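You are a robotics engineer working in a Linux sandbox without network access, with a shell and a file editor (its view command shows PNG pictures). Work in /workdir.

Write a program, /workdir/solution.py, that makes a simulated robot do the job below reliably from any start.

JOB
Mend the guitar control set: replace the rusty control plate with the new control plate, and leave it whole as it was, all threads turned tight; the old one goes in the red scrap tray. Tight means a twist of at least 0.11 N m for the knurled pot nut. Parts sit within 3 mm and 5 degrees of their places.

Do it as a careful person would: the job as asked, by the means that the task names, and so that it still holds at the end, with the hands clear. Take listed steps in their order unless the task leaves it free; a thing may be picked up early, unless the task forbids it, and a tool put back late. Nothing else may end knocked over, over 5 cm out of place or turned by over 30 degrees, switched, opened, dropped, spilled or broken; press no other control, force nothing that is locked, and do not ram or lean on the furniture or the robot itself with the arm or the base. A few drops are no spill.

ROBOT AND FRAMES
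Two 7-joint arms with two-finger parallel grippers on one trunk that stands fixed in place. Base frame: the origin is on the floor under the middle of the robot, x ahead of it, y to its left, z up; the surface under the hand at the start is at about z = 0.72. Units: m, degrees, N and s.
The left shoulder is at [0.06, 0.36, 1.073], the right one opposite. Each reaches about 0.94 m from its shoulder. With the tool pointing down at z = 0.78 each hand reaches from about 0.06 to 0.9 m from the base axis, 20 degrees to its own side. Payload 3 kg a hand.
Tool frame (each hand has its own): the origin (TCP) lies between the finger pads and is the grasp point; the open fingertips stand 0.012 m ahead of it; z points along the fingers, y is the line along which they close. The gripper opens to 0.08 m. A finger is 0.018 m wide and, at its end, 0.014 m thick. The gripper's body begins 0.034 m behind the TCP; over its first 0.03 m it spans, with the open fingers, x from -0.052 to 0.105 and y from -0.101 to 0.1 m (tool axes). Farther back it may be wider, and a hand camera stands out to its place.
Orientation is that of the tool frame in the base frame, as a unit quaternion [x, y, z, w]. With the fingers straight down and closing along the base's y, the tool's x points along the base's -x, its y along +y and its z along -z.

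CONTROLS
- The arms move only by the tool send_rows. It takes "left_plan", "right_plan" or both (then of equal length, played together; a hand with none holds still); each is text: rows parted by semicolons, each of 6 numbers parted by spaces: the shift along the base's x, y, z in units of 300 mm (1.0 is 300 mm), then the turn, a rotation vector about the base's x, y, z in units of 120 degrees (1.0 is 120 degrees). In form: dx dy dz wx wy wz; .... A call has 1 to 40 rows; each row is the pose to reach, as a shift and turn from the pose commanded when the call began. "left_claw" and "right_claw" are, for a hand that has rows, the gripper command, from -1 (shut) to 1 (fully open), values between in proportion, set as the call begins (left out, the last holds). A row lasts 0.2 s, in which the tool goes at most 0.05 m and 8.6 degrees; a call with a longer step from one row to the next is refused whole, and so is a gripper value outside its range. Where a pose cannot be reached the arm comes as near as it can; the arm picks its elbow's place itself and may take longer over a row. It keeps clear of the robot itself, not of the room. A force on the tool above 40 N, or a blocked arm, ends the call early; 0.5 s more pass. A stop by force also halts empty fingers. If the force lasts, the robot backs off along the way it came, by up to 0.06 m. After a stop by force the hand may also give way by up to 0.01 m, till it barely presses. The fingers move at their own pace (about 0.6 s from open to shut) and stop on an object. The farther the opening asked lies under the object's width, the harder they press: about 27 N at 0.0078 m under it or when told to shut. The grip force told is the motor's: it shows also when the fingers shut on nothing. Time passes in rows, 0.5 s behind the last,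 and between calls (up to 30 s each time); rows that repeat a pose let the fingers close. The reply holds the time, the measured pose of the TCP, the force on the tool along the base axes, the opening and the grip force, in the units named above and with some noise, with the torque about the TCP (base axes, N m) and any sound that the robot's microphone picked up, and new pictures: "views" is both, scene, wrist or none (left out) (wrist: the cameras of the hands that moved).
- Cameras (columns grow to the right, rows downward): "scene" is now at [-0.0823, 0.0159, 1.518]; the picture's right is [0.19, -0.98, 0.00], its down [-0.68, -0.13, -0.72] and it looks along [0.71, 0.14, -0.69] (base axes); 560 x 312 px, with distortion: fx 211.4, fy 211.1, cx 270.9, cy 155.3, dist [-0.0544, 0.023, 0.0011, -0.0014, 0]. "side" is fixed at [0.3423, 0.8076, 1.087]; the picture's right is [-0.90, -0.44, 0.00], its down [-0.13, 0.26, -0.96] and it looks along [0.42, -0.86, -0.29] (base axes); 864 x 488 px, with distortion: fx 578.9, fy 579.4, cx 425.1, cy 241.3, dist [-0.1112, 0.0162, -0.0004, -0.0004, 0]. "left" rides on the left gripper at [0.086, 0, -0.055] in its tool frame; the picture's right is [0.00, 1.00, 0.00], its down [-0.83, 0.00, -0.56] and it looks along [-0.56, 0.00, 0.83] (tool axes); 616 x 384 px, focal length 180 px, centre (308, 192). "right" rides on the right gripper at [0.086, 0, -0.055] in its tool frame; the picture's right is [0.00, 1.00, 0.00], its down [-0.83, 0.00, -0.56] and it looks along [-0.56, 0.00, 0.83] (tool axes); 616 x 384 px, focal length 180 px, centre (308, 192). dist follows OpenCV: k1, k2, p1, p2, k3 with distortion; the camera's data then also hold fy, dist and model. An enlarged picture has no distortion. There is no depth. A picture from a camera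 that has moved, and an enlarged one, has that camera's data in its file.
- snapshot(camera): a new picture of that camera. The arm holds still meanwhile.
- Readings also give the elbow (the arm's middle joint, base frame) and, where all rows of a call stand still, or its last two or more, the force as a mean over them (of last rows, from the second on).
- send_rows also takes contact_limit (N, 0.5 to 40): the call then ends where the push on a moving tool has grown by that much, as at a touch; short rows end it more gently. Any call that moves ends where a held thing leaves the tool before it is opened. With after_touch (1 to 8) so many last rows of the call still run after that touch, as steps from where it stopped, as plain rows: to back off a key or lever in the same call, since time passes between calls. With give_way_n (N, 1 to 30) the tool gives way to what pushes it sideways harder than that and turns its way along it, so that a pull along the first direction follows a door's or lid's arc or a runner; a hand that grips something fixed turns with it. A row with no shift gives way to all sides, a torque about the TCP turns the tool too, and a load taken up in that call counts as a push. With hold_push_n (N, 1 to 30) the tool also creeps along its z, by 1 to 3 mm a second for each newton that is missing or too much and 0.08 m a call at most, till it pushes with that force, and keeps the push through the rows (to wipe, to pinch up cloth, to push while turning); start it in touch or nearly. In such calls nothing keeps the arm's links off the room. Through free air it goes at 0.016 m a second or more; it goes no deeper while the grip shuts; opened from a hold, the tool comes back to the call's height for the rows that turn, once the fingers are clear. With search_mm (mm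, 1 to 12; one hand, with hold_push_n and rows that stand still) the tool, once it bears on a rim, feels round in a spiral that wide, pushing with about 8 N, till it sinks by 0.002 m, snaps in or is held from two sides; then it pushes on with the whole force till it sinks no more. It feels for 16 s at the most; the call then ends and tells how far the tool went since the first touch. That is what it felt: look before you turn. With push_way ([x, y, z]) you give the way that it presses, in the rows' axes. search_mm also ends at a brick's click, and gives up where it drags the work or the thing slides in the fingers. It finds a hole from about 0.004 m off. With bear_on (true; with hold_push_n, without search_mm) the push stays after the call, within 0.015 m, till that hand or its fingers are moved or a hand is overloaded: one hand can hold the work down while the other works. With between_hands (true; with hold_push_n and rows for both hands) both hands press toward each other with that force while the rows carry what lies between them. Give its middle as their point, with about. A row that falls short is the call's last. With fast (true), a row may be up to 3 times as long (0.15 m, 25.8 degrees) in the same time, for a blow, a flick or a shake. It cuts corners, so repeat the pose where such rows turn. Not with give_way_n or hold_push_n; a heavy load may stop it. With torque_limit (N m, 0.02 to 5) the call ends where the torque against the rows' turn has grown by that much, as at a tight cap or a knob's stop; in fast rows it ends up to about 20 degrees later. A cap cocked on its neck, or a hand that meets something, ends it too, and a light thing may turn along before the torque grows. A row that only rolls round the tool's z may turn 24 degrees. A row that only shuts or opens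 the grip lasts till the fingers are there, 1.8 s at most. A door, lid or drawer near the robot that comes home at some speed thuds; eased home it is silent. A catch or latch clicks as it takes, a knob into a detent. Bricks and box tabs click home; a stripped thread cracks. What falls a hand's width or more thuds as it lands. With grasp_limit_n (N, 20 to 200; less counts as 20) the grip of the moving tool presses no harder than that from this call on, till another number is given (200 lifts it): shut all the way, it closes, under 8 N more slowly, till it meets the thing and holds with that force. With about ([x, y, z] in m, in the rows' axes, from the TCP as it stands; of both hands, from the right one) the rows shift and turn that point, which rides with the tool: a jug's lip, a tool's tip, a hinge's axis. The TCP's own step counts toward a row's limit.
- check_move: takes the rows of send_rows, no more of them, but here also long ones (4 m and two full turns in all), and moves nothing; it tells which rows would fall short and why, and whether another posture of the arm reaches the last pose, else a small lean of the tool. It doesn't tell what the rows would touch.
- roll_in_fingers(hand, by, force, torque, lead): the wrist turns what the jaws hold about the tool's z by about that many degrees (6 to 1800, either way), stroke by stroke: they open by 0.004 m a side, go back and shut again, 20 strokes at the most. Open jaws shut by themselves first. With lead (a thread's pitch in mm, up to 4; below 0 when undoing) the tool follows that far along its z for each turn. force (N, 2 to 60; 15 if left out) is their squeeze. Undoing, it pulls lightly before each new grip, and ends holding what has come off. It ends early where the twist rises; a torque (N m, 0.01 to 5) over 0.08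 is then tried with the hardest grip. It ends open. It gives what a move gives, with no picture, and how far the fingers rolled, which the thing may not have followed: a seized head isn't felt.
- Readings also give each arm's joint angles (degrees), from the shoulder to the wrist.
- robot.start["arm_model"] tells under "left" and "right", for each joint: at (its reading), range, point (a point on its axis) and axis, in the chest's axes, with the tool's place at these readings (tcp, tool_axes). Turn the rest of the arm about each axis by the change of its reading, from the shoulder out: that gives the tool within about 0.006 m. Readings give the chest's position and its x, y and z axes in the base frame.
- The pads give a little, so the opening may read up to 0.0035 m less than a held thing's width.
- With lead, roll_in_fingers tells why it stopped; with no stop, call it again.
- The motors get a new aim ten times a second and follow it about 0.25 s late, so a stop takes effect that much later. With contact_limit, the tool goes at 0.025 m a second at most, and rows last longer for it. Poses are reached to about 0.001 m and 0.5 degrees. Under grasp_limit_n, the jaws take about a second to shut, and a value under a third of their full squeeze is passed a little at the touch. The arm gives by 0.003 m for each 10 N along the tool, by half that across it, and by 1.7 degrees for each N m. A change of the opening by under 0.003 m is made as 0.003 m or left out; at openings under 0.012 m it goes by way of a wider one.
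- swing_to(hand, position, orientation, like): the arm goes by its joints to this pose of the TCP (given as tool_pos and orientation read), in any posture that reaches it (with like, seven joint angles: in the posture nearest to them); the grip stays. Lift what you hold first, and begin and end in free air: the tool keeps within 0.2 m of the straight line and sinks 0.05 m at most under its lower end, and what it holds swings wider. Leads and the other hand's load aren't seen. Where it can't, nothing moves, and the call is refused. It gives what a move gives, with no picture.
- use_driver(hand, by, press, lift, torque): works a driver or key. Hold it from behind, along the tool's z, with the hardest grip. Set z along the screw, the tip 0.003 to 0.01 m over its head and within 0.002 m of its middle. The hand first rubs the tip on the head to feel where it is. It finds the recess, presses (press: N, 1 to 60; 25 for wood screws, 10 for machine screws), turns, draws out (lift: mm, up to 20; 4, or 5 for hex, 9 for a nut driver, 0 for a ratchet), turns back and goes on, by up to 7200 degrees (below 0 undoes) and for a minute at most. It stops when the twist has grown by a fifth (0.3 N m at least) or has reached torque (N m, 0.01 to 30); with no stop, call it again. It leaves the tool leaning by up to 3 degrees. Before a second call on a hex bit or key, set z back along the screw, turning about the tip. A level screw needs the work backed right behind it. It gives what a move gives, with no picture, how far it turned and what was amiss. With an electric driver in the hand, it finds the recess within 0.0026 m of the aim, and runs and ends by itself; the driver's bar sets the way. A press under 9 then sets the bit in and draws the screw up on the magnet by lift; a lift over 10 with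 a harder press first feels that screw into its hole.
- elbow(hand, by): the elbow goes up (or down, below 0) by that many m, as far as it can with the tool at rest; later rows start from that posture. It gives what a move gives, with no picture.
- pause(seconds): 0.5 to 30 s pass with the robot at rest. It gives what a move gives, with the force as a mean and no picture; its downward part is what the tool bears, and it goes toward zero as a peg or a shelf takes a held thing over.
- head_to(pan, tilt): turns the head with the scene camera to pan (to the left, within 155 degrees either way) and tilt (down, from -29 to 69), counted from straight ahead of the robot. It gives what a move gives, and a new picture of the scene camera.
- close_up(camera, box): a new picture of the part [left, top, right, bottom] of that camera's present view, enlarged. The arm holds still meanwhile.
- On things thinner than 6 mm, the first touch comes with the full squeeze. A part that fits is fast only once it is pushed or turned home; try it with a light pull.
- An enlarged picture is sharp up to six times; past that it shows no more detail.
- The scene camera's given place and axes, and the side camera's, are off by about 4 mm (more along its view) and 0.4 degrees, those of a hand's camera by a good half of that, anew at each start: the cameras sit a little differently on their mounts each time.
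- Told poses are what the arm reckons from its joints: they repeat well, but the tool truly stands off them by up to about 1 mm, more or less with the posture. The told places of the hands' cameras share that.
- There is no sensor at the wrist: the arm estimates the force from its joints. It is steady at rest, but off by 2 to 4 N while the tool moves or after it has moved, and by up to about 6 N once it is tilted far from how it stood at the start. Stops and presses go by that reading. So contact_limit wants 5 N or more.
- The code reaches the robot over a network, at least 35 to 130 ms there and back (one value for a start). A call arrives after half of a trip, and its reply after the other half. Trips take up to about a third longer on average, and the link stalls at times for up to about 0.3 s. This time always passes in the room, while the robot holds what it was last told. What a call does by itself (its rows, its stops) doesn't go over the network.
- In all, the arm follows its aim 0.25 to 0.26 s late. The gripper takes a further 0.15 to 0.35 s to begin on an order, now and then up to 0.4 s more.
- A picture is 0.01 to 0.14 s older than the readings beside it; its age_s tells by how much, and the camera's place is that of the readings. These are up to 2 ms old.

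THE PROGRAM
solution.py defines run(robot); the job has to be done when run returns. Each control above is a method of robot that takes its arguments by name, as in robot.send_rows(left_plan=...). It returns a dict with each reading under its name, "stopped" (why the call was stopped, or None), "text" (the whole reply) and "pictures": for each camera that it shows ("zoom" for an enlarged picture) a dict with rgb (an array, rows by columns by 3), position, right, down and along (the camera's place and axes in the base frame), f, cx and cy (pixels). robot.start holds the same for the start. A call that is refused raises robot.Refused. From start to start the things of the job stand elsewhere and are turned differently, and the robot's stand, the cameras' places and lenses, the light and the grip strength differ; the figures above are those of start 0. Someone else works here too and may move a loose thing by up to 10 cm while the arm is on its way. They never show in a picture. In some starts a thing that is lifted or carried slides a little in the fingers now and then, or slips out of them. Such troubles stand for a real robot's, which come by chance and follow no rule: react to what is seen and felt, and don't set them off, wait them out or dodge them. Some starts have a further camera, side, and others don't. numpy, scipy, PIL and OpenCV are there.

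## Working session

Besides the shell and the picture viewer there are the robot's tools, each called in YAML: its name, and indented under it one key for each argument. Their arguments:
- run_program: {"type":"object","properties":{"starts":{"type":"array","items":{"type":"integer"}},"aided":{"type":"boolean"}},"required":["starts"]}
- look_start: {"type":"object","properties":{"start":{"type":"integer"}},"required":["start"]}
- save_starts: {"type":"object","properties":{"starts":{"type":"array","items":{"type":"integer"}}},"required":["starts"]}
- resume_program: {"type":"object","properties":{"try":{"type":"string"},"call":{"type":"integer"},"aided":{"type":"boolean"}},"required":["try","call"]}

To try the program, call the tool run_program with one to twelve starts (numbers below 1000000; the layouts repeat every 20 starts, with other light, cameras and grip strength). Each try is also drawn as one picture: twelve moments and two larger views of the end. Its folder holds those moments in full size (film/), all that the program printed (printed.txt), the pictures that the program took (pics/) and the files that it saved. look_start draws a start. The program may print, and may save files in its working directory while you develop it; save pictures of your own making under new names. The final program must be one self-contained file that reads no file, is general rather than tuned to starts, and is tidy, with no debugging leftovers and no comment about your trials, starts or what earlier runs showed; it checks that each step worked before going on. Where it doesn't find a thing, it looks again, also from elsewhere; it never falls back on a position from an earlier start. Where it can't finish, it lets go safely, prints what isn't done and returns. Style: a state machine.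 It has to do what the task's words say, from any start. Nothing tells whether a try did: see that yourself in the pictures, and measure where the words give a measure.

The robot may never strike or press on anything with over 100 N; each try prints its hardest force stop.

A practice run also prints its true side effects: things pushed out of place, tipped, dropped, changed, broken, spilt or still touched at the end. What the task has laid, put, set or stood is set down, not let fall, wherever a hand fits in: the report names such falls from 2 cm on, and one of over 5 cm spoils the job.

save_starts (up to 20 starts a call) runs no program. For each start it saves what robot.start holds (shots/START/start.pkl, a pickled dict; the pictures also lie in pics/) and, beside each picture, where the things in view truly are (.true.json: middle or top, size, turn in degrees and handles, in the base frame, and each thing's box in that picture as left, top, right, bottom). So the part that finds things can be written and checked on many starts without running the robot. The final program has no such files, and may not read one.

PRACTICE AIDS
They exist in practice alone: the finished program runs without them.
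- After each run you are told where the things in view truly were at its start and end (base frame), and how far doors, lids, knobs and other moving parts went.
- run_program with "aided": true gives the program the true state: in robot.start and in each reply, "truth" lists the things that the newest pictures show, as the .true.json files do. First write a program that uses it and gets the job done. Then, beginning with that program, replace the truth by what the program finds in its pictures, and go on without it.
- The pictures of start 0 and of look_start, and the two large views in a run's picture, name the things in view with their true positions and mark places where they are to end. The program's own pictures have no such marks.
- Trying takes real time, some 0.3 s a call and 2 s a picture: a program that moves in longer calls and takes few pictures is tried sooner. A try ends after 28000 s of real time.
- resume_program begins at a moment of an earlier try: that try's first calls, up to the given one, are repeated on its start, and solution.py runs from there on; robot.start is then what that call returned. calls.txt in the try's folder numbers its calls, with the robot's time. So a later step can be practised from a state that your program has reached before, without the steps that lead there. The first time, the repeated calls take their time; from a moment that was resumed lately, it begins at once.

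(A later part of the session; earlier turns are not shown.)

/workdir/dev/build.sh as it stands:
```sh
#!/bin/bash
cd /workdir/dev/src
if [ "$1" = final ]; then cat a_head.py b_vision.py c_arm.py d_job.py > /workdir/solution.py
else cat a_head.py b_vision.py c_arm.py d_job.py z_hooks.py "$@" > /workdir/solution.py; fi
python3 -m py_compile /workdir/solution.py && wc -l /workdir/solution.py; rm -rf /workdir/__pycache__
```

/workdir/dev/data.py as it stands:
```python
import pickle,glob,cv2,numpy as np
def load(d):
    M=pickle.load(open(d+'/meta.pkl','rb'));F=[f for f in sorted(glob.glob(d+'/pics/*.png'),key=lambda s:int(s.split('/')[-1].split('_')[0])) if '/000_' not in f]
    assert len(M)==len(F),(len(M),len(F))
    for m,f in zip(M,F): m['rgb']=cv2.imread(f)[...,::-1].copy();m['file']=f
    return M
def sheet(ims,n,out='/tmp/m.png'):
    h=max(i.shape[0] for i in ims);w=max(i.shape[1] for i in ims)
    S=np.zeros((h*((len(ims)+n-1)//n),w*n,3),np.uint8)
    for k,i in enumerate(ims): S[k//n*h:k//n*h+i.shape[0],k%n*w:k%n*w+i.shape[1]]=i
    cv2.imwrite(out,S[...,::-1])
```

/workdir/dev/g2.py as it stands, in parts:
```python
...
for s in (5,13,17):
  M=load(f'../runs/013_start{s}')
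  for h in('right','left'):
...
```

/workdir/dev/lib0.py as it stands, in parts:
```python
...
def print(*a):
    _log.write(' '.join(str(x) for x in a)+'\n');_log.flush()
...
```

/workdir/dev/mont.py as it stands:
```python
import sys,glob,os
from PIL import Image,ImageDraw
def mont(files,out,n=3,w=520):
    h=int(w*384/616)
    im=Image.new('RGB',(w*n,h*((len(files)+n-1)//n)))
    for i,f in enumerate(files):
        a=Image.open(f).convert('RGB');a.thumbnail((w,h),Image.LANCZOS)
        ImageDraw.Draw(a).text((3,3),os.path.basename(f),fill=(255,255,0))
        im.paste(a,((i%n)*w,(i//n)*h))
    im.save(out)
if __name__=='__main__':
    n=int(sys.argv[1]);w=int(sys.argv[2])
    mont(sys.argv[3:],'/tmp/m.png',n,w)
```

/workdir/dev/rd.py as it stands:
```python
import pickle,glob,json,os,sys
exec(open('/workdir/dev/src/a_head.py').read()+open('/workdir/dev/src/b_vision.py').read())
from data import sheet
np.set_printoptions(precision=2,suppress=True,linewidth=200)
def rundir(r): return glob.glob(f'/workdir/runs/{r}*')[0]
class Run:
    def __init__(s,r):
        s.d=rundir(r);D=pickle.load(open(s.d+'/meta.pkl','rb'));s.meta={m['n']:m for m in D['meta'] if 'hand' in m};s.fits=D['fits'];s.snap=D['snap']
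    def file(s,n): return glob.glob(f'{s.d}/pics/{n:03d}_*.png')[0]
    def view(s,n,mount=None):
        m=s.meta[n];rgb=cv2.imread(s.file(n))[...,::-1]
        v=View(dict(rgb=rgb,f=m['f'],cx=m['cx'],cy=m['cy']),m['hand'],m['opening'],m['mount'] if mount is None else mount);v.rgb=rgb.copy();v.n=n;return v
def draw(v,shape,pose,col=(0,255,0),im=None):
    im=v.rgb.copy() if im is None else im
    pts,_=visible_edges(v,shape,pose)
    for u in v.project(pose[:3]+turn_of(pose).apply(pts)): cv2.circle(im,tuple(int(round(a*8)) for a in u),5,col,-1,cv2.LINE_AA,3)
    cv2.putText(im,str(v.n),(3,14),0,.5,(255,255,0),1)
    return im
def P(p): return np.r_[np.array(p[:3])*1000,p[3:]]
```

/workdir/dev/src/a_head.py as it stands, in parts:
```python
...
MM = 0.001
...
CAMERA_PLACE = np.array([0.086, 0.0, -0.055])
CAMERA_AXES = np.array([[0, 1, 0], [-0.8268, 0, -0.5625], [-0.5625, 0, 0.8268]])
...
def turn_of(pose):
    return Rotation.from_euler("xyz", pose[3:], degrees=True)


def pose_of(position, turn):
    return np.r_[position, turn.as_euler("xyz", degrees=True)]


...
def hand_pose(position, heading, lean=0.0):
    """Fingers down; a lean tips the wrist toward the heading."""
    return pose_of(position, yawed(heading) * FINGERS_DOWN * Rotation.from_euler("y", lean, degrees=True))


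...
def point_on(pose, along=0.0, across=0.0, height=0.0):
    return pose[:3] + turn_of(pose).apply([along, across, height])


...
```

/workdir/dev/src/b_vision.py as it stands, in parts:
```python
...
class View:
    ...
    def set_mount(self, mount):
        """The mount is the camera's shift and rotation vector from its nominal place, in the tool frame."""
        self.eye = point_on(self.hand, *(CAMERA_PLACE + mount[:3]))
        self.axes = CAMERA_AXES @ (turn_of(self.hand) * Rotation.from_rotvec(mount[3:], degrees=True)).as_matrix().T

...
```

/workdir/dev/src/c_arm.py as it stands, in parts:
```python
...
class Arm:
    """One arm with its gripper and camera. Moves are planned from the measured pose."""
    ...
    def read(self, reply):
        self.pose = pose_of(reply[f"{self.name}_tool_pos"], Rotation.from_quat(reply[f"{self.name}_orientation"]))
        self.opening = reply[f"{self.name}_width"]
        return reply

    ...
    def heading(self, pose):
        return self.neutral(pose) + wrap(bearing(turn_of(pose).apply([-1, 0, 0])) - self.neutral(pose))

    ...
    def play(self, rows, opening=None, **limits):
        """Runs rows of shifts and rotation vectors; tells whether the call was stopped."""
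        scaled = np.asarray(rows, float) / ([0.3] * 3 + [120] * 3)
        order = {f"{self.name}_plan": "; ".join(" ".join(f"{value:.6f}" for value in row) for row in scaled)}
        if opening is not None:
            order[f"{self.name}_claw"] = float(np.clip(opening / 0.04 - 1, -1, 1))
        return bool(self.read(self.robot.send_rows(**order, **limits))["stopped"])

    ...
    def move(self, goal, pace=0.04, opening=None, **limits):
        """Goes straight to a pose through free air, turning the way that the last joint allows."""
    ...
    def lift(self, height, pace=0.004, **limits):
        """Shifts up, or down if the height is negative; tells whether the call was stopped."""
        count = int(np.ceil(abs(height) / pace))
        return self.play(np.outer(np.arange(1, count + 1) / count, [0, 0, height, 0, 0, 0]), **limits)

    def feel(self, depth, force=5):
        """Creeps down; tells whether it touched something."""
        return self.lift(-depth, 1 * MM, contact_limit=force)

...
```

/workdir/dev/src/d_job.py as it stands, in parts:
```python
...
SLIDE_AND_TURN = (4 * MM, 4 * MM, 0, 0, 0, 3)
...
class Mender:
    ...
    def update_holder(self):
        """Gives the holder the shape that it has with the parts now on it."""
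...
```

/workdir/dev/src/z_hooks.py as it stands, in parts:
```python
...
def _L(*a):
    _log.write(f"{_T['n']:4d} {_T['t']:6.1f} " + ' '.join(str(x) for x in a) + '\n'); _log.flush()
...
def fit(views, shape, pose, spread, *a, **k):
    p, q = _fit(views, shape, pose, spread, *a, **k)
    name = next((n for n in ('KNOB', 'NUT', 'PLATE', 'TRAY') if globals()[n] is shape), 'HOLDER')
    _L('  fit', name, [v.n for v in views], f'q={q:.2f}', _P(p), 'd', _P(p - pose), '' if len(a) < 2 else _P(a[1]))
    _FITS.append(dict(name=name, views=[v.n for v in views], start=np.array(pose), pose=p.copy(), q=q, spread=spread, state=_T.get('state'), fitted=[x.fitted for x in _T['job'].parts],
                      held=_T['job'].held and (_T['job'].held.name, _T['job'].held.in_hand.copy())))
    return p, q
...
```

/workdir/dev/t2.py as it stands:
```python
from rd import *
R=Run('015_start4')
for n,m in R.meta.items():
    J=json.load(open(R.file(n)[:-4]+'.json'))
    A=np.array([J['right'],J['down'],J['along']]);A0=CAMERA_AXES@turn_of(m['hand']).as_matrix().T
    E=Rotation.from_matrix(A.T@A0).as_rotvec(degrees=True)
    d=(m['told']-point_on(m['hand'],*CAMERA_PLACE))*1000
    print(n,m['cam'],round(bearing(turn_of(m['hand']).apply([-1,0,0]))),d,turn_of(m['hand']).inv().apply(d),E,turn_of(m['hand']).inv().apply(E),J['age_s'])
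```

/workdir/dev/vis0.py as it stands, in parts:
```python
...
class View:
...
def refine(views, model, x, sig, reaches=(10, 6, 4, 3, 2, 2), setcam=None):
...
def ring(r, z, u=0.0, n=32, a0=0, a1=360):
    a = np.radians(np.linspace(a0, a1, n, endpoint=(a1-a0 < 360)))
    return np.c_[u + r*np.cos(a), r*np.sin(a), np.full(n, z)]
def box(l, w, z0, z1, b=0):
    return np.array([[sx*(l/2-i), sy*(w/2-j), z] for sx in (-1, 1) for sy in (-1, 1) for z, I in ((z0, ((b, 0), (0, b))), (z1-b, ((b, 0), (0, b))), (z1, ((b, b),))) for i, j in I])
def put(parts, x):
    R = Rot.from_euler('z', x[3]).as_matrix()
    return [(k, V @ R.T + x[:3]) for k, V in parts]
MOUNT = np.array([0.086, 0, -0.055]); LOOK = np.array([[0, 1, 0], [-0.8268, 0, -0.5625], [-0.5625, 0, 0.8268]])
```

```bash
cd /workdir/dev; python3 - <<'EOF'
s=open('rd.py').read()
s=s.replace("s.fits=D['fits']","s.files=dict(zip([m['n'] for m in D['meta']],[f for f in sorted(glob.glob(s.d+'/pics/*.png'),key=lambda f:int(f.split('/')[-1].split('_')[0])) if '/000_' not in f]));s.fits=D['fits']")
s=s.replace("return glob.glob(f'{s.d}/pics/{n:03d}_*.png')[0]","return s.files[n]")
open('rd.py','w').write(s)
EOF
python3 t2.py | head -32; grep "fit\|==" ../runs/015_start2/log.txt | cut -c1-200
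```

```text
4 left 0 [ 0.39 -0.08 -1.57] [-0.39 -0.09  1.57] [-0.11  0.03 -0.12] [0.11 0.03 0.12] 0.048
6 left 57 [-0.5   0.73 -1.36] [-0.34  0.83  1.36] [-0.02  0.03  0.1 ] [-0.01  0.03 -0.1 ] 0.025
8 left -13 [-0.13  0.35 -1.88] [0.21 0.31 1.88] [-0.02  0.11 -0.03] [0.05 0.11 0.03] 0.028
10 left -83 [-0.34  0.14 -1.66] [ 0.18 -0.32  1.66] [-0.02  0.12 -0.02] [ 0.12 -0.01  0.02] 0.022
12 left -153 [-1.06  0.34 -1.45] [-0.79 -0.77  1.46] [-0.05  0.01 -0.08] [-0.04 -0.03  0.08] 0.048
14 left 137 [-0.32  0.2  -1.75] [-0.38  0.06  1.75] [0.1  0.08 0.01] [ 0.01 -0.13 -0.01] 0.029
17 left 0 [-0.18  0.46 -1.56] [0.19 0.47 1.55] [ 0.05  0.06 -0.21] [-0.05  0.06  0.21] 0.031
19 left -1 [ 0.29  0.46 -1.47] [-0.28  0.46  1.47] [ 0.    0.11 -0.15] [-0.    0.11  0.15] 0.05
21 left -91 [-0.67  0.16 -1.64] [ 0.15 -0.67  1.64] [-0.07  0.03  0.03] [ 0.03 -0.07 -0.03] 0.022
23 left 0 [-0.27  0.53 -1.78] [0.28 0.53 1.78] [ 0.05  0.08 -0.16] [-0.05  0.08  0.16] 0.035
25 left 0 [ 0.32  0.17 -1.66] [-0.31  0.17  1.66] [ 0.04  0.13 -0.07] [-0.04  0.13  0.07] 0.031
27 left -90 [-0.49 -0.19 -1.09] [-0.19 -0.48  1.08] [ 0.06  0.01 -0.07] [0.01 0.06 0.07] 0.037
29 left 0 [-0.41  0.52 -1.47] [0.41 0.52 1.47] [-0.    0.07 -0.17] [-0.    0.07  0.17] 0.044
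32 left 0 [-0.1  -0.03 -1.5 ] [ 0.1  -0.02  1.5 ] [ 0.01  0.04 -0.04] [-0.01  0.04  0.04] 0.022
46 left 0 [-0.12  0.16 -1.64] [0.12 0.17 1.64] [-0.04  0.03 -0.06] [0.04 0.03 0.06] 0.039
49 left 0 [-0.    0.25 -1.5 ] [-0.    0.25  1.5 ] [-0.02  0.1  -0.13] [0.02 0.1  0.13] 0.041
52 left 0 [ 1.2   0.45 -1.7 ] [-1.2   0.46  1.7 ] [ 0.11 -0.03 -0.04] [-0.11 -0.03  0.04] 0.052
69 left 0 [ 0.11  0.31 -1.63] [-0.11  0.31  1.63] [ 0.04  0.02 -0.09] [-0.04  0.02  0.09] 0.032
72 left 0 [ 0.52  0.61 -1.35] [-0.52  0.6   1.36] [-0.04  0.12 -0.21] [0.04 0.12 0.21] 0.021
76 left 0 [-0.07  0.21 -1.48] [0.08 0.22 1.48] [ 0.06  0.13 -0.07] [-0.06  0.13  0.07] 0.022
156 left 0 [ 0.08  0.29 -1.44] [-0.08  0.29  1.44] [-0.04 -0.01 -0.08] [ 0.04 -0.01  0.08] 0.035
159 left 0 [-0.01  0.33 -1.47] [0.01 0.33 1.47] [ 0.02  0.07 -0.05] [-0.02  0.07  0.05] 0.044
163 left 0 [-0.2   0.35 -1.5 ] [0.2  0.34 1.5 ] [-0.04  0.06 -0.09] [0.04 0.06 0.09] 0.034
237 left 0 [-0.01  0.42 -1.17] [0.01 0.42 1.17] [-0.04  0.05 -0.09] [0.04 0.05 0.09] 0.052
242 right -1 [ 1.4  -0.57 -0.4 ] [-1.4  -0.56  0.4 ] [0.06 0.06 0.01] [-0.06  0.06 -0.01] 0.037
244 right -47 [ 1.32 -0.81 -0.58] [-1.5   0.4   0.58] [-0.04  0.03 -0.09] [ 0.05 -0.01  0.09] 0.029
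246 right 23 [ 1.75 -0.27 -0.3 ] [-1.5  -0.94  0.31] [-0.06  0.07 -0.16] [0.03 0.09 0.16] 0.029
248 right 93 [ 0.79 -0.33 -0.61] [ 0.38 -0.77  0.61] [ 0.02  0.07 -0.21] [-0.06 -0.03  0.21] 0.033
250 right 164 [ 0.78 -0.51 -1.04] [0.89 0.26 1.05] [ 0.05  0.15 -0.14] [ 0.   -0.16  0.14] 0.026
252 right -127 [ 0.86 -0.98 -0.68] [-0.27  1.27  0.68] [ 0.02  0.04 -0.13] [ 0.04 -0.01  0.13] 0.03
255 right 90 [ 1.29 -0.3  -0.4 ] [ 0.29 -1.29  0.4 ] [ 0.05  0.14 -0.04] [-0.14 -0.05  0.04] 0.047
262 right 90 [ 1.1  -0.08 -0.62] [ 0.07 -1.1   0.61] [ 0.02  0.06 -0.07] [-0.06 -0.02  0.07] 0.055
   0    0.0 == survey
   4    9.6   fit HOLDER [4] q=0.56 [584.3 -31.8 729.    0.    0.  -90.1] d [ 1.8  0.7  0.   0.   0.  -0.1] 
  14   21.3   fit HOLDER [6, 8, 10, 12, 14] q=0.85 [584.6 -29.6 729.    0.    0.  -89.7] d [0.3 2.2 0.  0.  0.  0.4] [-2.6  1.6  3.5 -0.3  0.1 -0.1]
  14   21.3   fit HOLDER [6, 8, 10, 12, 14] q=0.87 [584.6 -29.7 729.    0.    0.  -89.7] d [ 0. -0.  0.  0.  0.  0.] [-2.3  1.6  3.4 -0.3 -0.  -0.2]
  21   34.2   fit TRAY [19, 21] q=0.57 [ 593.9 -229.2  729.     0.     0.     0.2] d [ 1.8 -2.1  0.   0.   0.   0.2] 
  27   44.3   fit PLATE [25, 27] q=0.83 [545.  165.  736.6   0.    0.  -89.7] d [ 2.4  0.6 -1.4  0.   0.   0.3] 
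  27   44.3   fit PLATE [25, 27] q=0.32 [543.9 165.  738.2   0.    0.   88.7] d [ 1.3  0.7  0.2  0.   0.  -1.3] 
  27   44.3 == pull_knob outer knob
  32   50.8   fit HOLDER [32] q=0.91 [584.4 -29.7 729.    0.    0.  -89.7] d [-0.3 -0.1  0.   0.   0.   0. ] 
  49   70.8   fit KNOB [49] q=0.47 [516.5 -50.3 729.    0.    0.  -89.4] d [ 0.6 -0.2  0.   0.   0.   0. ] 
  49   70.8 == pull_knob middle knob
  55   75.7   fit HOLDER [55] q=0.89 [584.3 -30.5 729.    0.    0.  -89.8] d [-0.1 -0.8  0.   0.   0.  -0.1] 
  72   95.8   fit KNOB [72] q=0.52 [517.1  24.  729.    0.    0.  -89.7] d [0.6 0.2 0.  0.  0.  0. ] 
  72   95.8 == undo_nut outer nut
  79  101.4   fit HOLDER [79] q=0.79 [584.2 -30.5 729.    0.    0.  -89.9] d [-0.1 -0.   0.   0.   0.  -0.1] 
 154  210.5   fit NUT [154] q=0.77 [ 516.3 -101.2  729.     0.     0.   143.9] d [ 0.2 -0.   0.   0.   0.   0. ] 
 154  210.5 == undo_nut middle nut
 161  215.9   fit HOLDER [161] q=0.77 [584.3 -30.6 729.    0.    0.  -90.1] d [ 0.2 -0.1  0.   0.   0.  -0.2] 
 226  319.0   fit NUT [226] q=0.79 [464.2 -32.9 720.5   0.    0.  139.5] d [-0.2  0.9  0.   0.   0.   0. ] 
 226  319.0 == scrap_plate rusty plate
 230  324.4   fit HOLDER [230] q=0.82 [584.2 -30.7 729.    0.    0.  -90. ] d [-0.2 -0.   0.   0.   0.   0.1] 
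 234  331.3   fit PLATE [234] q=0.92 [584.3 -31.  806.2  -0.1   0.2 -89.8] d [ 0.1 -0.5  0.8 -0.1  0.2  0.1] 
 237  335.1   fit TRAY [237] q=0.72 [ 593.9 -229.3  729.     0.     0.     0.4] d [-0.  -0.   0.   0.   0.   0.2] 
 245  343.1   fit PLATE [245] q=0.49 [ 594.6 -229.2  738.9    0.     0.  -179.4] d [ 0.1 -0.   0.   0.   0.   0.1] 
 245  343.1 == fit_plate new plate
 249  350.1   fit HOLDER [249] q=0.79 [585.5 -32.8 729.    0.    0.  -90.4] d [ 1.3 -2.2  0.   0.   0.  -0.4] 
 259  362.1   fit HOLDER [251, 253, 255, 257, 259] q=0.73 [584.5 -31.5 729.    0.    0.  -90.3] d [-1.   1.4  0.   0.   0.   0.1] [ 0.6  0.9  0.7 -0.1  0.1 -0.1]
 259  362.1   fit HOLDER [251, 253, 255, 257, 259] q=0.78 [584.5 -31.5 729.    0.    0.  -90.3] d [-0.  -0.1  0.   0.   0.   0. ] [ 0.5  0.9  0.9 -0.1  0.1 -0.1]
 265  373.8   fit PLATE [263, 265] q=0.85 [545.4 164.6 736.5   0.    0.  -90.2] d [ 0.5 -0.4 -0.1  0.   0.  -0.5] 
 265  373.8   fit PLATE [263, 265] q=0.29 [546.2 164.5 736.3   0.    0.   91.5] d [ 1.2 -0.5 -0.2  0.   0.   1.2] 
 267  374.9   fit PLATE [267] q=0.92 [545.1 164.6 736.5   0.    0.  -90. ] d [-0.3  0.   0.   0.   0.   0.2] 
 274  383.8   fit PLATE [274] q=0.80 [544.8 164.4 757.1   0.3  -0.2 -90. ] d [ 0.  -1.2  0.6  0.3 -0.2  0.2] 
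 277  386.4   fit HOLDER [277] q=1.00 [584.3 -31.5 729.    0.    0.  -90.3] d [-0.1  0.   0.   0.   0.  -0.1] 
 279  387.3   fit PLATE [279] q=0.90 [584.  -32.2 799.    0.1  -0.2 -90.3] d [-0.1 -0.5 -0.2  0.1 -0.2  0. ] 
 289  398.6   fit PLATE [289] q=0.85 [584.9 -32.4 777.2  -0.3  -0.3 -90.3] d [ 0.  -0.1 -0.  -0.  -0.6  0. ] 
 289  398.6 !! SETBACK fit_plate the new plate does not go down over the pots
  File "solution.py", line 832, in fit_plate
```

```bash
cd /workdir/dev/src; cat > x1.py <<'EOF'

def _run(robot):
    A=Arm(robot,'left')
    def off(pic,r):
        A.read(r);Ax=np.array([pic['right'],pic['down'],pic['along']]);E=Rotation.from_matrix(Ax.T@CAMERA_AXES@turn_of(A.pose).as_matrix().T).as_rotvec(degrees=True)
        _L('off',np.round((pic['position']-point_on(A.pose,*CAMERA_PLACE))*1000,2).tolist(),np.round(E,2).tolist(),pic['age_s'] if 'age_s' in pic else '')
    off(robot.start['pictures']['left'],robot.start)
    A.move(hand_pose([.58,.07,.86],0))
    for i in range(6):
        A.read(robot.pause(seconds=0.5));_L('pause',np.round(A.pose[:3]*1000,1).tolist(),np.round(A.pose[3:],2).tolist())
    for i in range(5):
        p=robot.close_up(camera='left',box=[0,0,300,200])['pictures']['zoom'];_L('told',np.round(np.array(p['position'])*1000,1).tolist())
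    for i in range(8): A.play([np.zeros(6)])
    for i in range(4): A.play([np.zeros(6)]*6)
    for h in (0,-90,-180,-90):
        A.move(hand_pose([.58,.07,.86],h))
        r=robot.send_rows(left_plan='0 0 0 0 0 0',views='wrist');off(r['pictures']['left'],r)
    _L(list(p.keys()))
EOF
../build.sh x1.py
```

```text
996 /workdir/solution.py
```

run_program:
  starts: [4]
  aided: true

```text
start 4: the program ran to its end; ended at 37 s after 32 calls; force stops 0; side effects: none; picture: runs/016_start4/film.png
truly, at the start (base frame, m): new control plate middle [0.545, 0.265, 0.739], turned -90.0 degrees; knurled pot nut middle [0.585, 0.066, 0.775], turned -90.0 degrees; knurled control knob middle [0.585, 0.066, 0.79], turned -90.0 degrees; knurled pot nut middle [0.585, 0.012, 0.775], turned -90.0 degrees; knurled control knob middle [0.585, 0.012, 0.79], turned -90.0 degrees; rusty control plate middle [0.585, 0.07, 0.771], turned -90.0 degrees; scrap tray top [0.595, -0.13, 0.733], turned -90.0 degrees; red scrap tray middle [0.595, -0.13, 0.74], turned -90.0 degrees; harness holder middle [0.585, 0.07, 0.761], turned -90.0 degrees; repair parts board middle [0.595, 0.07, 0.729], turned -90.0 degrees; repair leaflet middle [0.818, 0.003, 0.853], turned -90.0 degrees; blue flannel middle [0.73, -0.351, 0.737], its own corners [[0.7, -0.278, 0.721], [0.656, -0.378, 0.722], [0.753, -0.447, 0.727], [0.804, -0.271, 0.723]], 30% lying open
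truly, at the end (base frame, m): new control plate middle [0.545, 0.265, 0.739], turned -90.0 degrees; knurled pot nut middle [0.585, 0.066, 0.775], turned -90.0 degrees; knurled control knob middle [0.585, 0.066, 0.79], turned -90.0 degrees; knurled pot nut middle [0.585, 0.012, 0.775], turned -90.0 degrees; knurled control knob middle [0.585, 0.012, 0.79], turned -90.0 degrees; rusty control plate middle [0.585, 0.07, 0.771], turned -90.0 degrees; scrap tray top [0.595, -0.13, 0.733], turned -90.0 degrees; harness holder middle [0.585, 0.07, 0.761], turned -90.0 degrees; repair parts board middle [0.595, 0.07, 0.729], turned -90.0 degrees; red scrap tray middle [0.595, -0.13, 0.74], turned -90.0 degrees; repair leaflet middle [0.818, 0.003, 0.853], turned -90.0 degrees; blue flannel middle [0.73, -0.351, 0.737], its own corners [[0.7, -0.278, 0.721], [0.656, -0.378, 0.722], [0.753, -0.447, 0.727], [0.804, -0.271, 0.723]], 30% lying open
calls 32 t 37.0 cpu 0
```

```bash
cd /workdir; grep -v TRUE runs/016_start4/log.txt | cut -c1-170
```

```text
   0    0.0 off [0.2, 0.4, -1.7] [0.03, 0.04, -0.12] 0.033
   1    3.0     l 8 [   6.  -239.7 -201.1    0.     0.     0. ]   -> [580.6  71.7 860.8] h=0.0 tl=0.0 w=80.0 g=0.1 F=[0.4, -0.9, -1.6] Mz=0.05 
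   2    4.1 pause [580.5, 71.6, 860.8] [180.0, 0.0, 180.0]
   3    5.1 pause [580.5, 71.6, 860.8] [180.0, 0.0, 180.0]
   4    6.2 pause [580.5, 71.6, 860.8] [180.0, 0.0, 180.0]
   5    7.3 pause [580.5, 71.6, 860.8] [180.0, 0.0, 180.0]
   6    8.3 pause [580.5, 71.6, 860.8] [180.0, 0.0, 180.0]
   7    9.4 pause [580.5, 71.6, 860.8] [180.0, 0.0, 180.0]
   8    9.4 told [494.5, 71.7, 914.2]
   9    9.4 told [494.6, 71.7, 914.2]
  10    9.4 told [494.6, 71.7, 914.2]
  11    9.4 told [494.6, 71.7, 914.2]
  12    9.4 told [494.5, 71.7, 914.2]
  13   11.5     l 1 [0. 0. 0. 0. 0. 0.]   -> [579.8  70.2 859.8] h=-0.1 tl=0.0 w=80.0 g=0.0 F=[0.9, -0.8, -1.4] Mz=0.11 
  14   12.3     l 1 [0. 0. 0. 0. 0. 0.]   -> [579.8  70.3 859.8] h=-0.0 tl=0.0 w=80.0 g=0.0 F=[0.9, -0.9, -1.5] Mz=0.11 
  15   13.1     l 1 [0. 0. 0. 0. 0. 0.]   -> [579.8  70.2 859.8] h=0.0 tl=0.0 w=80.0 g=0.1 F=[0.9, -0.8, -1.4] Mz=0.1 
  16   13.8     l 1 [0. 0. 0. 0. 0. 0.]   -> [579.8  70.2 859.8] h=0.0 tl=0.0 w=80.0 g=0.1 F=[0.9, -0.9, -1.4] Mz=0.1 
  17   14.6     l 1 [0. 0. 0. 0. 0. 0.]   -> [579.8  70.2 859.8] h=0.0 tl=0.0 w=80.0 g=0.1 F=[1.0, -0.8, -1.4] Mz=0.1 
  18   15.4     l 1 [0. 0. 0. 0. 0. 0.]   -> [579.8  70.2 859.8] h=0.0 tl=0.0 w=80.0 g=0.1 F=[0.8, -0.8, -1.3] Mz=0.11 
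  19   16.2     l 1 [0. 0. 0. 0. 0. 0.]   -> [579.8  70.2 859.8] h=0.0 tl=0.0 w=80.0 g=0.0 F=[0.9, -0.9, -1.2] Mz=0.09 
  20   16.9     l 1 [0. 0. 0. 0. 0. 0.]   -> [579.8  70.2 859.8] h=0.0 tl=0.0 w=80.0 g=0.0 F=[0.9, -0.8, -1.3] Mz=0.09 
  21   18.7     l 6 [0. 0. 0. 0. 0. 0.]   -> [579.8  70.2 859.8] h=0.0 tl=0.0 w=80.0 g=0.1 F=[0.8, -0.8, -1.3] Mz=0.1 
  22   20.5     l 6 [0. 0. 0. 0. 0. 0.]   -> [579.8  70.2 859.8] h=0.0 tl=0.0 w=80.0 g=0.0 F=[1.0, -0.8, -1.4] Mz=0.09 
  23   22.2     l 6 [0. 0. 0. 0. 0. 0.]   -> [579.8  70.2 859.8] h=0.0 tl=0.0 w=80.0 g=0.1 F=[1.0, -0.8, -1.4] Mz=0.1 
  24   24.0     l 6 [0. 0. 0. 0. 0. 0.]   -> [579.8  70.3 859.8] h=-0.0 tl=0.0 w=80.0 g=0.1 F=[0.8, -0.8, -1.3] Mz=0.1 
  25   24.8     l 1 [ 0.2 -0.3  0.2  0.   0.   0. ]   -> [579.8  70.2 859.8] h=0.0 tl=0.0 w=80.0 g=0.1 F=[0.8, -0.8, -1.3] Mz=0.11 
  26   25.6 off [-0.1, 0.4, -1.8] [0.03, 0.04, -0.13] 0.028
  27   28.6     l 12 [  0.2  -0.2   0.2   0.    0.  -90. ]   -> [580.4  69.6 860.5] h=-90.2 tl=0.2 w=80.0 g=0.1 F=[0.7, 0.6, 0.1] Mz=0.06 
  28   29.3 off [-0.32, -0.3, -1.7] [-0.02, 0.11, -0.02] 0.027
  29   32.5     l 12 [ -0.4   0.3  -0.5   0.1   0.1 -90.1]   -> [580.3  69.9 860.2] h=-180.3 tl=0.2 w=80.0 g=0.0 F=[-0.6, -0.1, -1.0] Mz=0.2 
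  30   33.3 off [-0.7, 0.34, -1.8] [0.02, 0.03, 0.02] 0.039
  31   36.3     l 12 [-0.2  0.   0.2 -0.2 -0.2 90.3]   -> [580.4  69.9 860.3] h=-89.7 tl=0.2 w=80.0 g=0.0 F=[-0.2, 0.3, -1.2] Mz=0.03 
  32   37.0 off [-0.72, -0.33, -1.43] [0.08, 0.02, -0.05] 0.025
  32   37.0 ['position', 'right', 'down', 'along', 'f', 'cx', 'cy', 'age_s', 'rgb']
```

```bash
cd /workdir/dev; cat > t3.py <<'EOF'
from rd import *
exec(open('src/c_arm.py').read()+open('src/d_job.py').read())
class Dummy: start={f'{h}_{k}':v for h in('left','right') for k,v in(('tool_pos',[0,0,0]),('orientation',[0,1,0,0]),('width',0))}
JOB=Mender(Dummy)
def holder_shape(fitted):
    for p,f in zip(JOB.parts,fitted):p.fitted=f
    JOB.update_holder();return JOB.holder.shape
def told_hand(R,n):
    J=json.load(open(R.file(n)[:-4]+'.json'));A=np.array([J['right'],J['down'],J['along']])
    T=Rotation.from_matrix(A.T@CAMERA_AXES);return pose_of(np.array(J['position'])-T.apply(CAMERA_PLACE),T)
if __name__=='__main__':
  for r in('015_start4','015_start2'):
    R=Run(r)
    for F in [f for f in R.fits if f['name']=='HOLDER' and len(f['views'])==5][1::2]:
        sh=holder_shape(F['fitted'])
        for mode in(0,1):
            V=[R.view(n) for n in F['views']]
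            if mode:
                T=[told_hand(R,n) for n in F['views']]
                b=np.mean([t[:3]-v.hand[:3] for t,v in zip(T,V)],0);e=Rotation.from_rotvec(np.mean([(turn_of(t)*turn_of(v.hand).inv()).as_rotvec() for t,v in zip(T,V)],0))
                for t,v in zip(T,V):v.hand=pose_of(t[:3]-b,e.inv()*turn_of(t))
            m=np.zeros(6);p=F['pose']
            for v in V:v.set_mount(m)
            for re in((14,12,10,8,6),(6,4,3,2,2),(3,2,2,2)):p,q=fit(V,sh,p,SLIDE_AND_TURN,re,m)
            D=np.array([P(fit([v],sh,p,(.004,.004,.004,0,0,3),(3,2,2,2))[0]-p)[[0,1,2,5]] for v in V])
            print(r,mode,round(q,2),P(p),P(m),'rms',np.sqrt((D**2).mean(0)))
EOF
python3 t3.py
```

```text
015_start4 0 0.85 [584.96  69.66 729.     0.     0.   -90.12] [ 1.41  2.53 -2.37  0.32  0.26 -0.11] rms [0.16 0.32 0.26 0.13]
015_start4 1 0.88 [584.94  69.72 729.     0.     0.   -90.14] [ 1.56  2.52 -2.3   0.29  0.25 -0.08] rms [0.16 0.23 0.27 0.08]
015_start4 0 0.82 [583.89  71.78 729.     0.     0.   -90.26] [-0.63  1.1   1.38  0.03  0.18  0.07] rms [0.23 0.29 0.49 0.07]
015_start4 1 0.84 [583.88  71.68 729.     0.     0.   -90.09] [-0.33  1.08  1.27  0.07  0.26 -0.08] rms [0.27 0.27 0.43 0.04]
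015_start2 0 0.87 [584.63 -29.65 729.     0.     0.   -89.67] [-2.28  1.55  3.44 -0.26 -0.03 -0.2 ] rms [0.08 0.42 0.18 0.03]
015_start2 1 0.84 [584.67 -29.94 729.     0.     0.   -89.67] [-2.7   1.15  2.86 -0.33  0.28 -0.22] rms [0.09 0.46 0.31 0.06]
015_start2 0 0.78 [584.46 -31.52 729.     0.     0.   -90.26] [ 0.51  0.86  0.87 -0.1   0.13 -0.07] rms [0.41 0.2  0.8  0.07]
015_start2 1 0.8 [584.53 -31.38 729.     0.     0.   -90.28] [ 0.87  1.08  0.78 -0.05  0.1  -0.06] rms [0.33 0.18 0.63 0.06]
```

```bash
cd /workdir/dev; cat > g3.py <<'EOF'
import vis0 as V0, data, pickle, numpy as np
from vis0 import *
np.set_printoptions(precision=2,suppress=True,linewidth=200)
# shared: r1,u1,r2,u2,thick,hole r,slot a,b,w, hole u1,u2 | base l,w,h,bev | knob r,h1,r3,top,z | fscale
G=np.array([19,62,13,-68,2,5.3,-62.1,-34.1,2.5,58,4, 190,80,10.2,1.1, 9.7,12,2.4,20,51, 1.0])
S=np.array([.5,1,.5,1,.5,.5,1,2,.5,0,.5, 1,1,2,1, .5,2,2,1,0, 0.0])
def knob(u,g):
    r,h1,r3,top,z=g[15:20];a=np.radians([0,25,50,70,90])
    return np.vstack([ring(r,z,u)]+[ring(r3+(r-r3)*np.cos(t),z+h1+(top-h1)*np.sin(t),u) for t in a])
def plate(g,z): return np.vstack([ring(g[0],z+d,g[1],48) for d in(0,-g[4])]+[ring(g[2],z+d,g[3],48) for d in(0,-g[4])])
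def slot(g,z): return ('loop',np.array([[g[6],-g[8],z],[g[7],-g[8],z],[g[7],g[8],z],[g[6],g[8],z]]))
def model(x,v):
    g=x[14:]
    if v.tag=='set':
        P=[('solid',knob(g[10],g)),('solid',knob(g[9],g)),slot(g,43),('solid',plate(g,43)),('cover',box(170,32,9,30)),('solid',box(g[11],g[12],0,g[13],g[14]))];p=x[:4]
    else:
        P=[('loop',ring(g[5],2,g[9])),('loop',ring(g[5],2,g[10])),slot(g,2),('solid',plate(g,2))];p=x[10:14]
    return put([(k,V/1000) for k,V in P],p)
for fs in (0,0.01):
 for s in (5,13,17):
  M=[m for m in data.load(f'../runs/013_start{s}') if m['hand']=='left' and m['tag'] in('set','new')]
  V=[View(m,[0,0,0],np.eye(3)) for m in M]
  for v,m in zip(V,M):v.tag=m['tag']
  def setcam(x):
      for m,v in zip(M,V):
          R=Rot.from_quat(m['q']).as_matrix();v.eye=m['p']+R@(MOUNT+x[4:7]);v.axes=LOOK@Rot.from_rotvec(x[7:10]).as_matrix().T@R.T;v.f=m['f']*x[-1]
  c=[t['centre'] for t in M[0]['truth'] if 'rusty' in t['name']][0]
  x=np.r_[c[0],c[1],0.729,-np.pi/2,np.zeros(6),c[0]-.04,c[1]+.195,.738,-np.pi/2,G]
  base=[.002,.002,0,.01]+[.003]*3+[.005]*3+[.002,.002,.002,.01]
  x,q=refine(V,model,x,base+[0]*len(G),(14,12,10,8,6),setcam)
  S[-1]=fs
  x,q=refine(V,model,x,np.r_[base,S],(6,5,4,3,2,2,2),setcam)
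  print(s,round(q,2),(x[:3]-[c[0],c[1],.729])*1000,(x[10:13]-[c[0]-.04,c[1]+.195,.738])*1000,x[4:7]*1000,np.degrees(x[7:10]),'f',round(x[-1],4),'\n   ',x[14:-1])
EOF
python3 g3.py
```

```text
5 0.87 [ 0.09 -0.19  0.  ] [ 0.4   0.11 -0.29] [-1.51 -1.47  1.78] [ 0.2   0.05 -0.03] f 1.0 
    [ 18.84  62.07  12.79 -68.2    2.24   5.08 -62.15 -34.31   2.54  58.     3.91 189.29  78.93  10.7    0.58   9.69  12.06   2.72  19.84  51.  ]
13 0.93 [ 0.05 -0.42  0.  ] [-0.08 -0.29 -0.26] [-0.03 -1.79  0.25] [ 0.07 -0.07 -0.12] f 1.0 
    [ 18.81  62.16  12.81 -68.12   2.11   5.03 -62.22 -34.37   2.51  58.     3.85 189.35  78.83  10.42   0.35   9.77  11.74   2.69  19.84  51.  ]
17 0.86 [-0.08 -0.33  0.  ] [-0.04 -0.38  0.06] [1.7 1.8 0.5] [ 0.06 -0.2   0.25] f 1.0 
    [ 18.79  61.97  12.79 -67.95   2.17   5.05 -62.1  -34.34   2.51  58.     3.92 188.71  78.63  10.56   0.33   9.73  11.68   2.47  19.69  51.  ]
5 0.87 [ 0.09 -0.21  0.  ] [ 0.39  0.11 -0.27] [-1.71 -1.48  2.04] [ 0.2   0.06 -0.05] f 0.9976 
    [ 18.84  62.05  12.78 -68.22   2.25   5.07 -62.14 -34.32   2.53  58.     3.9  189.44  78.98  10.62   0.52   9.7   12.04   2.72  19.82  51.  ]
13 0.93 [ 0.04 -0.39  0.  ] [-0.1  -0.28 -0.25] [-0.49 -1.84  0.89] [ 0.07 -0.06 -0.14] f 0.9945 
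    [ 18.81  62.19  12.82 -68.06   2.12   5.03 -62.18 -34.35   2.51  58.     3.88 189.61  78.95  10.29   0.31   9.77  11.66   2.77  19.79  51.  ]
17 0.85 [-0.1  -0.31  0.  ] [-0.04 -0.36  0.06] [1.29 1.73 0.98] [ 0.05 -0.18  0.22] f 0.9954 
    [ 18.8   62.01  12.81 -67.95   2.13   5.05 -62.14 -34.35   2.5   58.     3.93 188.96  78.8   10.61   0.48   9.73  11.69   2.49  19.68  51.  ]
```

```bash
cd /workdir/dev/src; cat > x1.py <<'EOF'

def _run(robot):
    A=Arm(robot,'left');base=A.pose.copy();base[:3]=[.5845,-.0355,.7868];base=hand_pose(base[:3],-90.3)
    def mv(p):
        d=np.r_[p[:3]-A.pose[:3],(turn_of(p)*turn_of(A.pose).inv()).as_rotvec(degrees=True)]
        A.play([d,d])
    A.lift(.002);A.play([np.zeros(6)])
    out=[]
    for dx,dy in [(0,0),(0,.7),(0,-.7),(0,-1.4),(0,1.4),(.7,0),(-.7,0),(.7,-.7),(-.7,-.7),(.7,.7),(-.7,.7),(1.4,0),(-1.4,0),(0,0)]:
        mv(base+[dx*MM,dy*MM,0,0,0,0]);p=A.pose.copy()
        A.feel(6*MM);q=A.pose.copy()
        out.append(f'{dx} {dy} {(p[:2]-base[:2])*1000} {A.heading(p):.2f} -> {(q[:2]-base[:2])*1000} z {q[2]*1000:.1f}')
        A.lift(base[2]-A.pose[2],.002);A.play([np.zeros(6)])
    robot.close_up(camera='left',box=[200,150,416,300])
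    _L('\n'+'\n'.join(out))
EOF
../build.sh x1.py
```

```text
993 /workdir/solution.py
```

resume_program:
  try: "015_start2"
  call: 288
  aided: true

```text
start 2: the program ran to its end; ended at 464 s after 59 calls; force stops 0; side effects: cp new is still touched; picture: runs/017_start2/film.png
truly, at the start (base frame, m): new control plate middle [0.545, 0.165, 0.739], turned -90.0 degrees; knurled pot nut middle [0.585, -0.034, 0.775], turned -90.0 degrees; knurled control knob middle [0.585, -0.034, 0.79], turned -90.0 degrees; knurled pot nut middle [0.585, -0.088, 0.775], turned -90.0 degrees; knurled control knob middle [0.585, -0.088, 0.79], turned -90.0 degrees; rusty control plate middle [0.585, -0.03, 0.771], turned -90.0 degrees; scrap tray top [0.595, -0.23, 0.733], turned -90.0 degrees; red scrap tray middle [0.595, -0.23, 0.74], turned -90.0 degrees; harness holder middle [0.585, -0.03, 0.761], turned -90.0 degrees; repair parts board middle [0.595, -0.03, 0.729], turned -90.0 degrees; blue flannel middle [0.73, -0.451, 0.737], its own corners [[0.7, -0.378, 0.721], [0.656, -0.479, 0.722], [0.753, -0.547, 0.727], [0.804, -0.371, 0.723]], 30% lying open; repair leaflet middle [0.844, -0.12, 0.853], turned -89.0 degrees; red tape gun middle [0.93, 0.396, 0.749], turned -90.0 degrees
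truly, at the end (base frame, m): new control plate middle [0.584, -0.031, 0.781], turned -90.0 degrees; knurled pot nut middle [0.465, -0.033, 0.723], turned 67.0 degrees; knurled control knob middle [0.517, 0.024, 0.739], turned -90.0 degrees; knurled pot nut middle [0.517, -0.101, 0.732], turned 67.0 degrees; knurled control knob middle [0.517, -0.05, 0.739], turned -90.0 degrees; rusty control plate middle [0.595, -0.23, 0.734], turned -180.0 degrees; scrap tray top [0.595, -0.23, 0.733], turned -90.0 degrees; harness holder middle [0.584, -0.031, 0.761], turned -90.0 degrees; repair parts board middle [0.595, -0.03, 0.729], turned -90.0 degrees; red scrap tray middle [0.595, -0.23, 0.74], turned -90.0 degrees; repair leaflet middle [0.844, -0.12, 0.853], turned -89.0 degrees; blue flannel middle [0.73, -0.451, 0.737], its own corners [[0.7, -0.378, 0.721], [0.656, -0.479, 0.722], [0.753, -0.547, 0.727], [0.804, -0.371, 0.723]], 30% lying open
calls 59 t 464.2 cpu 0
```

```bash
cd /workdir; tail -30 runs/017_start2/log.txt | cut -c1-170
```

```text
  55  460.5     l 2 [ 0.9 -0.2  1.1 -0.1  0.1  0.3]   -> [584.6 -35.4 786.8] h=-90.0 tl=0.1 w=32.6 g=26.1 F=[-0.2, -1.4, -1.2] Mz=0.11 
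  56  462.3     l 6 [ 0.  0. -6.  0.  0.  0.]  {'contact_limit': 5} -> [584.2 -36.1 780.9] h=-90.0 tl=0.3 w=32.6 g=25.9 F=[0.3, -2.0, 1.0] Mz=0.14 
  57  463.4     l 3 [0.  0.  5.9 0.  0.  0. ]   -> [584.  -35.8 786.8] h=-90.2 tl=0.1 w=32.6 g=25.9 F=[0.6, -1.8, -0.9] Mz=-0.03 
  58  464.2     l 1 [0. 0. 0. 0. 0. 0.]   -> [584.  -35.9 787. ] h=-90.2 tl=0.1 w=32.6 g=26.4 F=[0.5, -1.9, -0.9] Mz=-0.04 
  59  464.2       TRUE new control plate [0.584, -0.031, 0.781] -90.0 4
  59  464.2       TRUE knurled pot nut [0.465, -0.033, 0.723] 67.0 0
  59  464.2       TRUE knurled pot nut [0.517, -0.101, 0.732] 67.0 0
  59  464.2       TRUE knurled control knob [0.517, 0.024, 0.739] -90.0 0
  59  464.2       TRUE knurled control knob [0.517, -0.05, 0.739] -90.0 0
  59  464.2       TRUE rusty control plate [0.595, -0.23, 0.734] -180.0 0
  59  464.2       TRUE harness holder [0.584, -0.031, 0.761] -90.0 0
  59  464.2       TRUE repair parts board [0.595, -0.03, 0.729] -90.0 0
  59  464.2       TRUE red scrap tray [0.595, -0.23, 0.74] -90.0 0
  59  464.2       TRUE repair leaflet [0.844, -0.12, 0.853] -89.0 0
  59  464.2       TRUE blue flannel [0.73, -0.451, 0.737] None None
  59  464.2 
0 0 [-0.6  0.5] -90.16 -> [-0.4 -0.1] z 781.2
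0 0.7 [0. 1.] -90.16 -> [0.5 0. ] z 783.4
0 -0.7 [ 0.  -1.1] -90.65 -> [-0.1 -0.7] z 781.1
0 -1.4 [ 0.3 -1.3] -90.08 -> [ 0.6 -1.2] z 784.1
0 1.4 [-0.2  1. ] -90.16 -> [0.1 0. ] z 781.2
0.7 0 [ 0.7 -0.2] -90.65 -> [ 0.4 -0.3] z 784.2
-0.7 0 [-0.3 -0.4] -90.16 -> [-0.4 -0.2] z 780.9
0.7 -0.7 [ 0.5 -0.2] -90.16 -> [ 0.5 -0.5] z 781.8
-0.7 -0.7 [-0.5 -1.1] -90.73 -> [-0.5 -0.7] z 780.3
0.7 0.7 [1.  0.4] -90.16 -> [0.2 0.1] z 784.0
-0.7 0.7 [-0.4  0.5] -90.16 -> [-0.4  0.2] z 781.2
1.4 0 [1.1 0.3] -90.16 -> [0.8 0.4] z 784.6
-1.4 0 [-0.7 -0.4] -90.65 -> [-0.5  0.2] z 781.6
0 0 [0.1 0.1] -90.00 -> [-0.3 -0.6] z 780.9
```

```bash
cd /workdir; ls runs/017_start2/pics | grep png | tail -3; ls runs/017_start2/film | tail -4; python3 dev/mont.py 2 620 $(ls runs/017_start2/pics/*.png | tail -1) $(ls runs/015_start2/pics/*.png | tail -3); head -24 runs/017_start2/log.txt | cut -c1-160
```

```text
391_zoom.png
08_253s.png
09_318s.png
10_394s.png
11_464s.png
   1  399.4     l 1 [0. 0. 2. 0. 0. 0.]   -> [585.5 -34.3 785.5] h=-90.7 tl=1.0 w=32.6 g=26.3 F=[-0.5, -1.1, -1.4] Mz=-0.06 
   2  400.1     l 1 [0. 0. 0. 0. 0. 0.]   -> [585.5 -34.6 785.7] h=-90.7 tl=0.9 w=32.6 g=25.9 F=[-0.6, -1.1, -1.4] Mz=-0.04 
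   3  401.1     l 2 [-1.  -0.9  1.1 -0.6 -0.7  0.3]   -> [583.9 -35.  786.8] h=-90.2 tl=0.3 w=32.6 g=25.5 F=[1.0, -2.3, -1.1] Mz=-0.1 
   4  402.8     l 6 [ 0.  0. -6.  0.  0.  0.]  {'contact_limit': 5} -> [584.1 -35.6 781.2] h=-90.2 tl=0.3 w=32.6 g=25.8 F=[1.1, -2.1, 0.3] Mz=0.06 
   5  404.0     l 3 [0.  0.  5.6 0.  0.  0. ]   -> [584.  -35.5 786.5] h=-90.2 tl=0.3 w=32.6 g=26.3 F=[1.3, -1.9, -1.1] Mz=-0.13 
   6  404.7     l 1 [0. 0. 0. 0. 0. 0.]   -> [584.  -35.5 786.5] h=-90.2 tl=0.3 w=32.6 g=26.3 F=[1.1, -1.7, -0.9] Mz=-0.1 
   7  405.7     l 2 [ 0.5  0.7  0.3  0.1  0.2 -0.1]   -> [584.5 -34.5 787.1] h=-90.2 tl=0.3 w=32.6 g=25.6 F=[0.1, -2.0, -0.4] Mz=-0.06 
   8  407.5     l 6 [ 0.  0. -6.  0.  0.  0.]  {'contact_limit': 5} -> [585.  -35.5 783.4] h=-90.1 tl=0.3 w=32.6 g=25.9 F=[-0.4, -2.6, -0.1] Mz=0.01 ["stopped i
   9  408.4     l 2 [0.  0.  3.4 0.  0.  0. ]   -> [584.8 -34.4 787.2] h=-90.2 tl=0.3 w=32.6 g=25.8 F=[-0.4, -1.3, -0.4] Mz=-0.05 
  10  409.2     l 1 [0. 0. 0. 0. 0. 0.]   -> [584.9 -34.4 787.5] h=-90.2 tl=0.3 w=32.6 g=25.7 F=[-0.7, -1.3, -0.5] Mz=-0.07 
  11  410.1     l 2 [-0.4 -1.8 -0.7 -0.  -0.3 -0.1]   -> [584.5 -36.6 786.9] h=-90.6 tl=0.3 w=32.6 g=25.3 F=[-0.4, -1.0, -0.3] Mz=0.02 
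  12  411.9     l 6 [ 0.  0. -6.  0.  0.  0.]  {'contact_limit': 5} -> [584.4 -36.2 781.1] h=-90.6 tl=0.3 w=32.6 g=26.2 F=[-0.3, -2.0, -0.3] Mz=0.01 
  13  413.1     l 3 [0.  0.  5.7 0.  0.  0. ]   -> [584.  -36.3 786.4] h=-90.6 tl=0.3 w=32.6 g=25.7 F=[-0.2, -2.0, -1.2] Mz=-0.14 
  14  413.8     l 1 [0. 0. 0. 0. 0. 0.]   -> [584.1 -36.3 786.4] h=-90.6 tl=0.3 w=32.6 g=25.6 F=[-0.3, -2.1, -1.1] Mz=-0.14 
  15  414.8     l 2 [ 0.4 -0.6  0.4  0.1  0.2  0.3]   -> [584.8 -36.8 786.4] h=-90.1 tl=0.2 w=32.6 g=25.6 F=[-0.5, -1.7, -0.7] Mz=-0.05 
  16  416.6     l 6 [ 0.  0. -6.  0.  0.  0.]  {'contact_limit': 5} -> [585.1 -36.7 784.1] h=-90.1 tl=0.2 w=32.6 g=25.8 F=[-0.8, -1.4, 0.4] Mz=-0.05 ["stopped i
  17  417.5     l 2 [0.  0.  2.7 0.  0.  0. ]   -> [584.8 -36.6 787.2] h=-90.1 tl=0.2 w=32.6 g=26.1 F=[-0.5, -1.2, -1.3] Mz=-0.13 
  18  418.3     l 1 [0. 0. 0. 0. 0. 0.]   -> [584.8 -36.6 787.3] h=-90.1 tl=0.2 w=32.6 g=25.8 F=[-0.5, -1.2, -1.2] Mz=-0.14 
  19  419.2     l 2 [-0.3  2.5 -0.5  0.2  0.2 -0.2]   -> [584.3 -34.5 786.8] h=-90.2 tl=0.3 w=32.6 g=25.9 F=[0.1, -1.2, -1.2] Mz=-0.11 
  20  421.0     l 6 [ 0.  0. -6.  0.  0.  0.]  {'contact_limit': 5} -> [584.6 -35.5 781.2] h=-90.2 tl=0.3 w=32.6 g=25.7 F=[-0.5, -4.7, 0.8] Mz=0.03 
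  21  422.3     l 3 [0.  0.  5.6 0.  0.  0. ]   -> [584.5 -34.  785.3] h=-90.1 tl=0.3 w=32.6 g=26.1 F=[0.1, -2.3, -1.1] Mz=-0.08 
  22  423.0     l 1 [0. 0. 0. 0. 0. 0.]   -> [584.5 -34.4 785.6] h=-90.1 tl=0.3 w=32.6 g=25.7 F=[0.0, -2.3, -1.0] Mz=-0.08 
  23  424.0     l 2 [ 0.7 -1.1  1.2 -0.  -0.3 -0.2]   -> [585.2 -35.7 787.4] h=-90.6 tl=0.5 w=32.6 g=25.7 F=[-0.8, -1.2, -1.1] Mz=-0.08 
  24  425.9     l 6 [ 0.  0. -6.  0.  0.  0.]  {'contact_limit': 5} -> [584.9 -35.8 784.2] h=-90.6 tl=0.5 w=32.6 g=25.5 F=[-0.2, -2.2, 0.4] Mz=-0.1 ["stopped in
```

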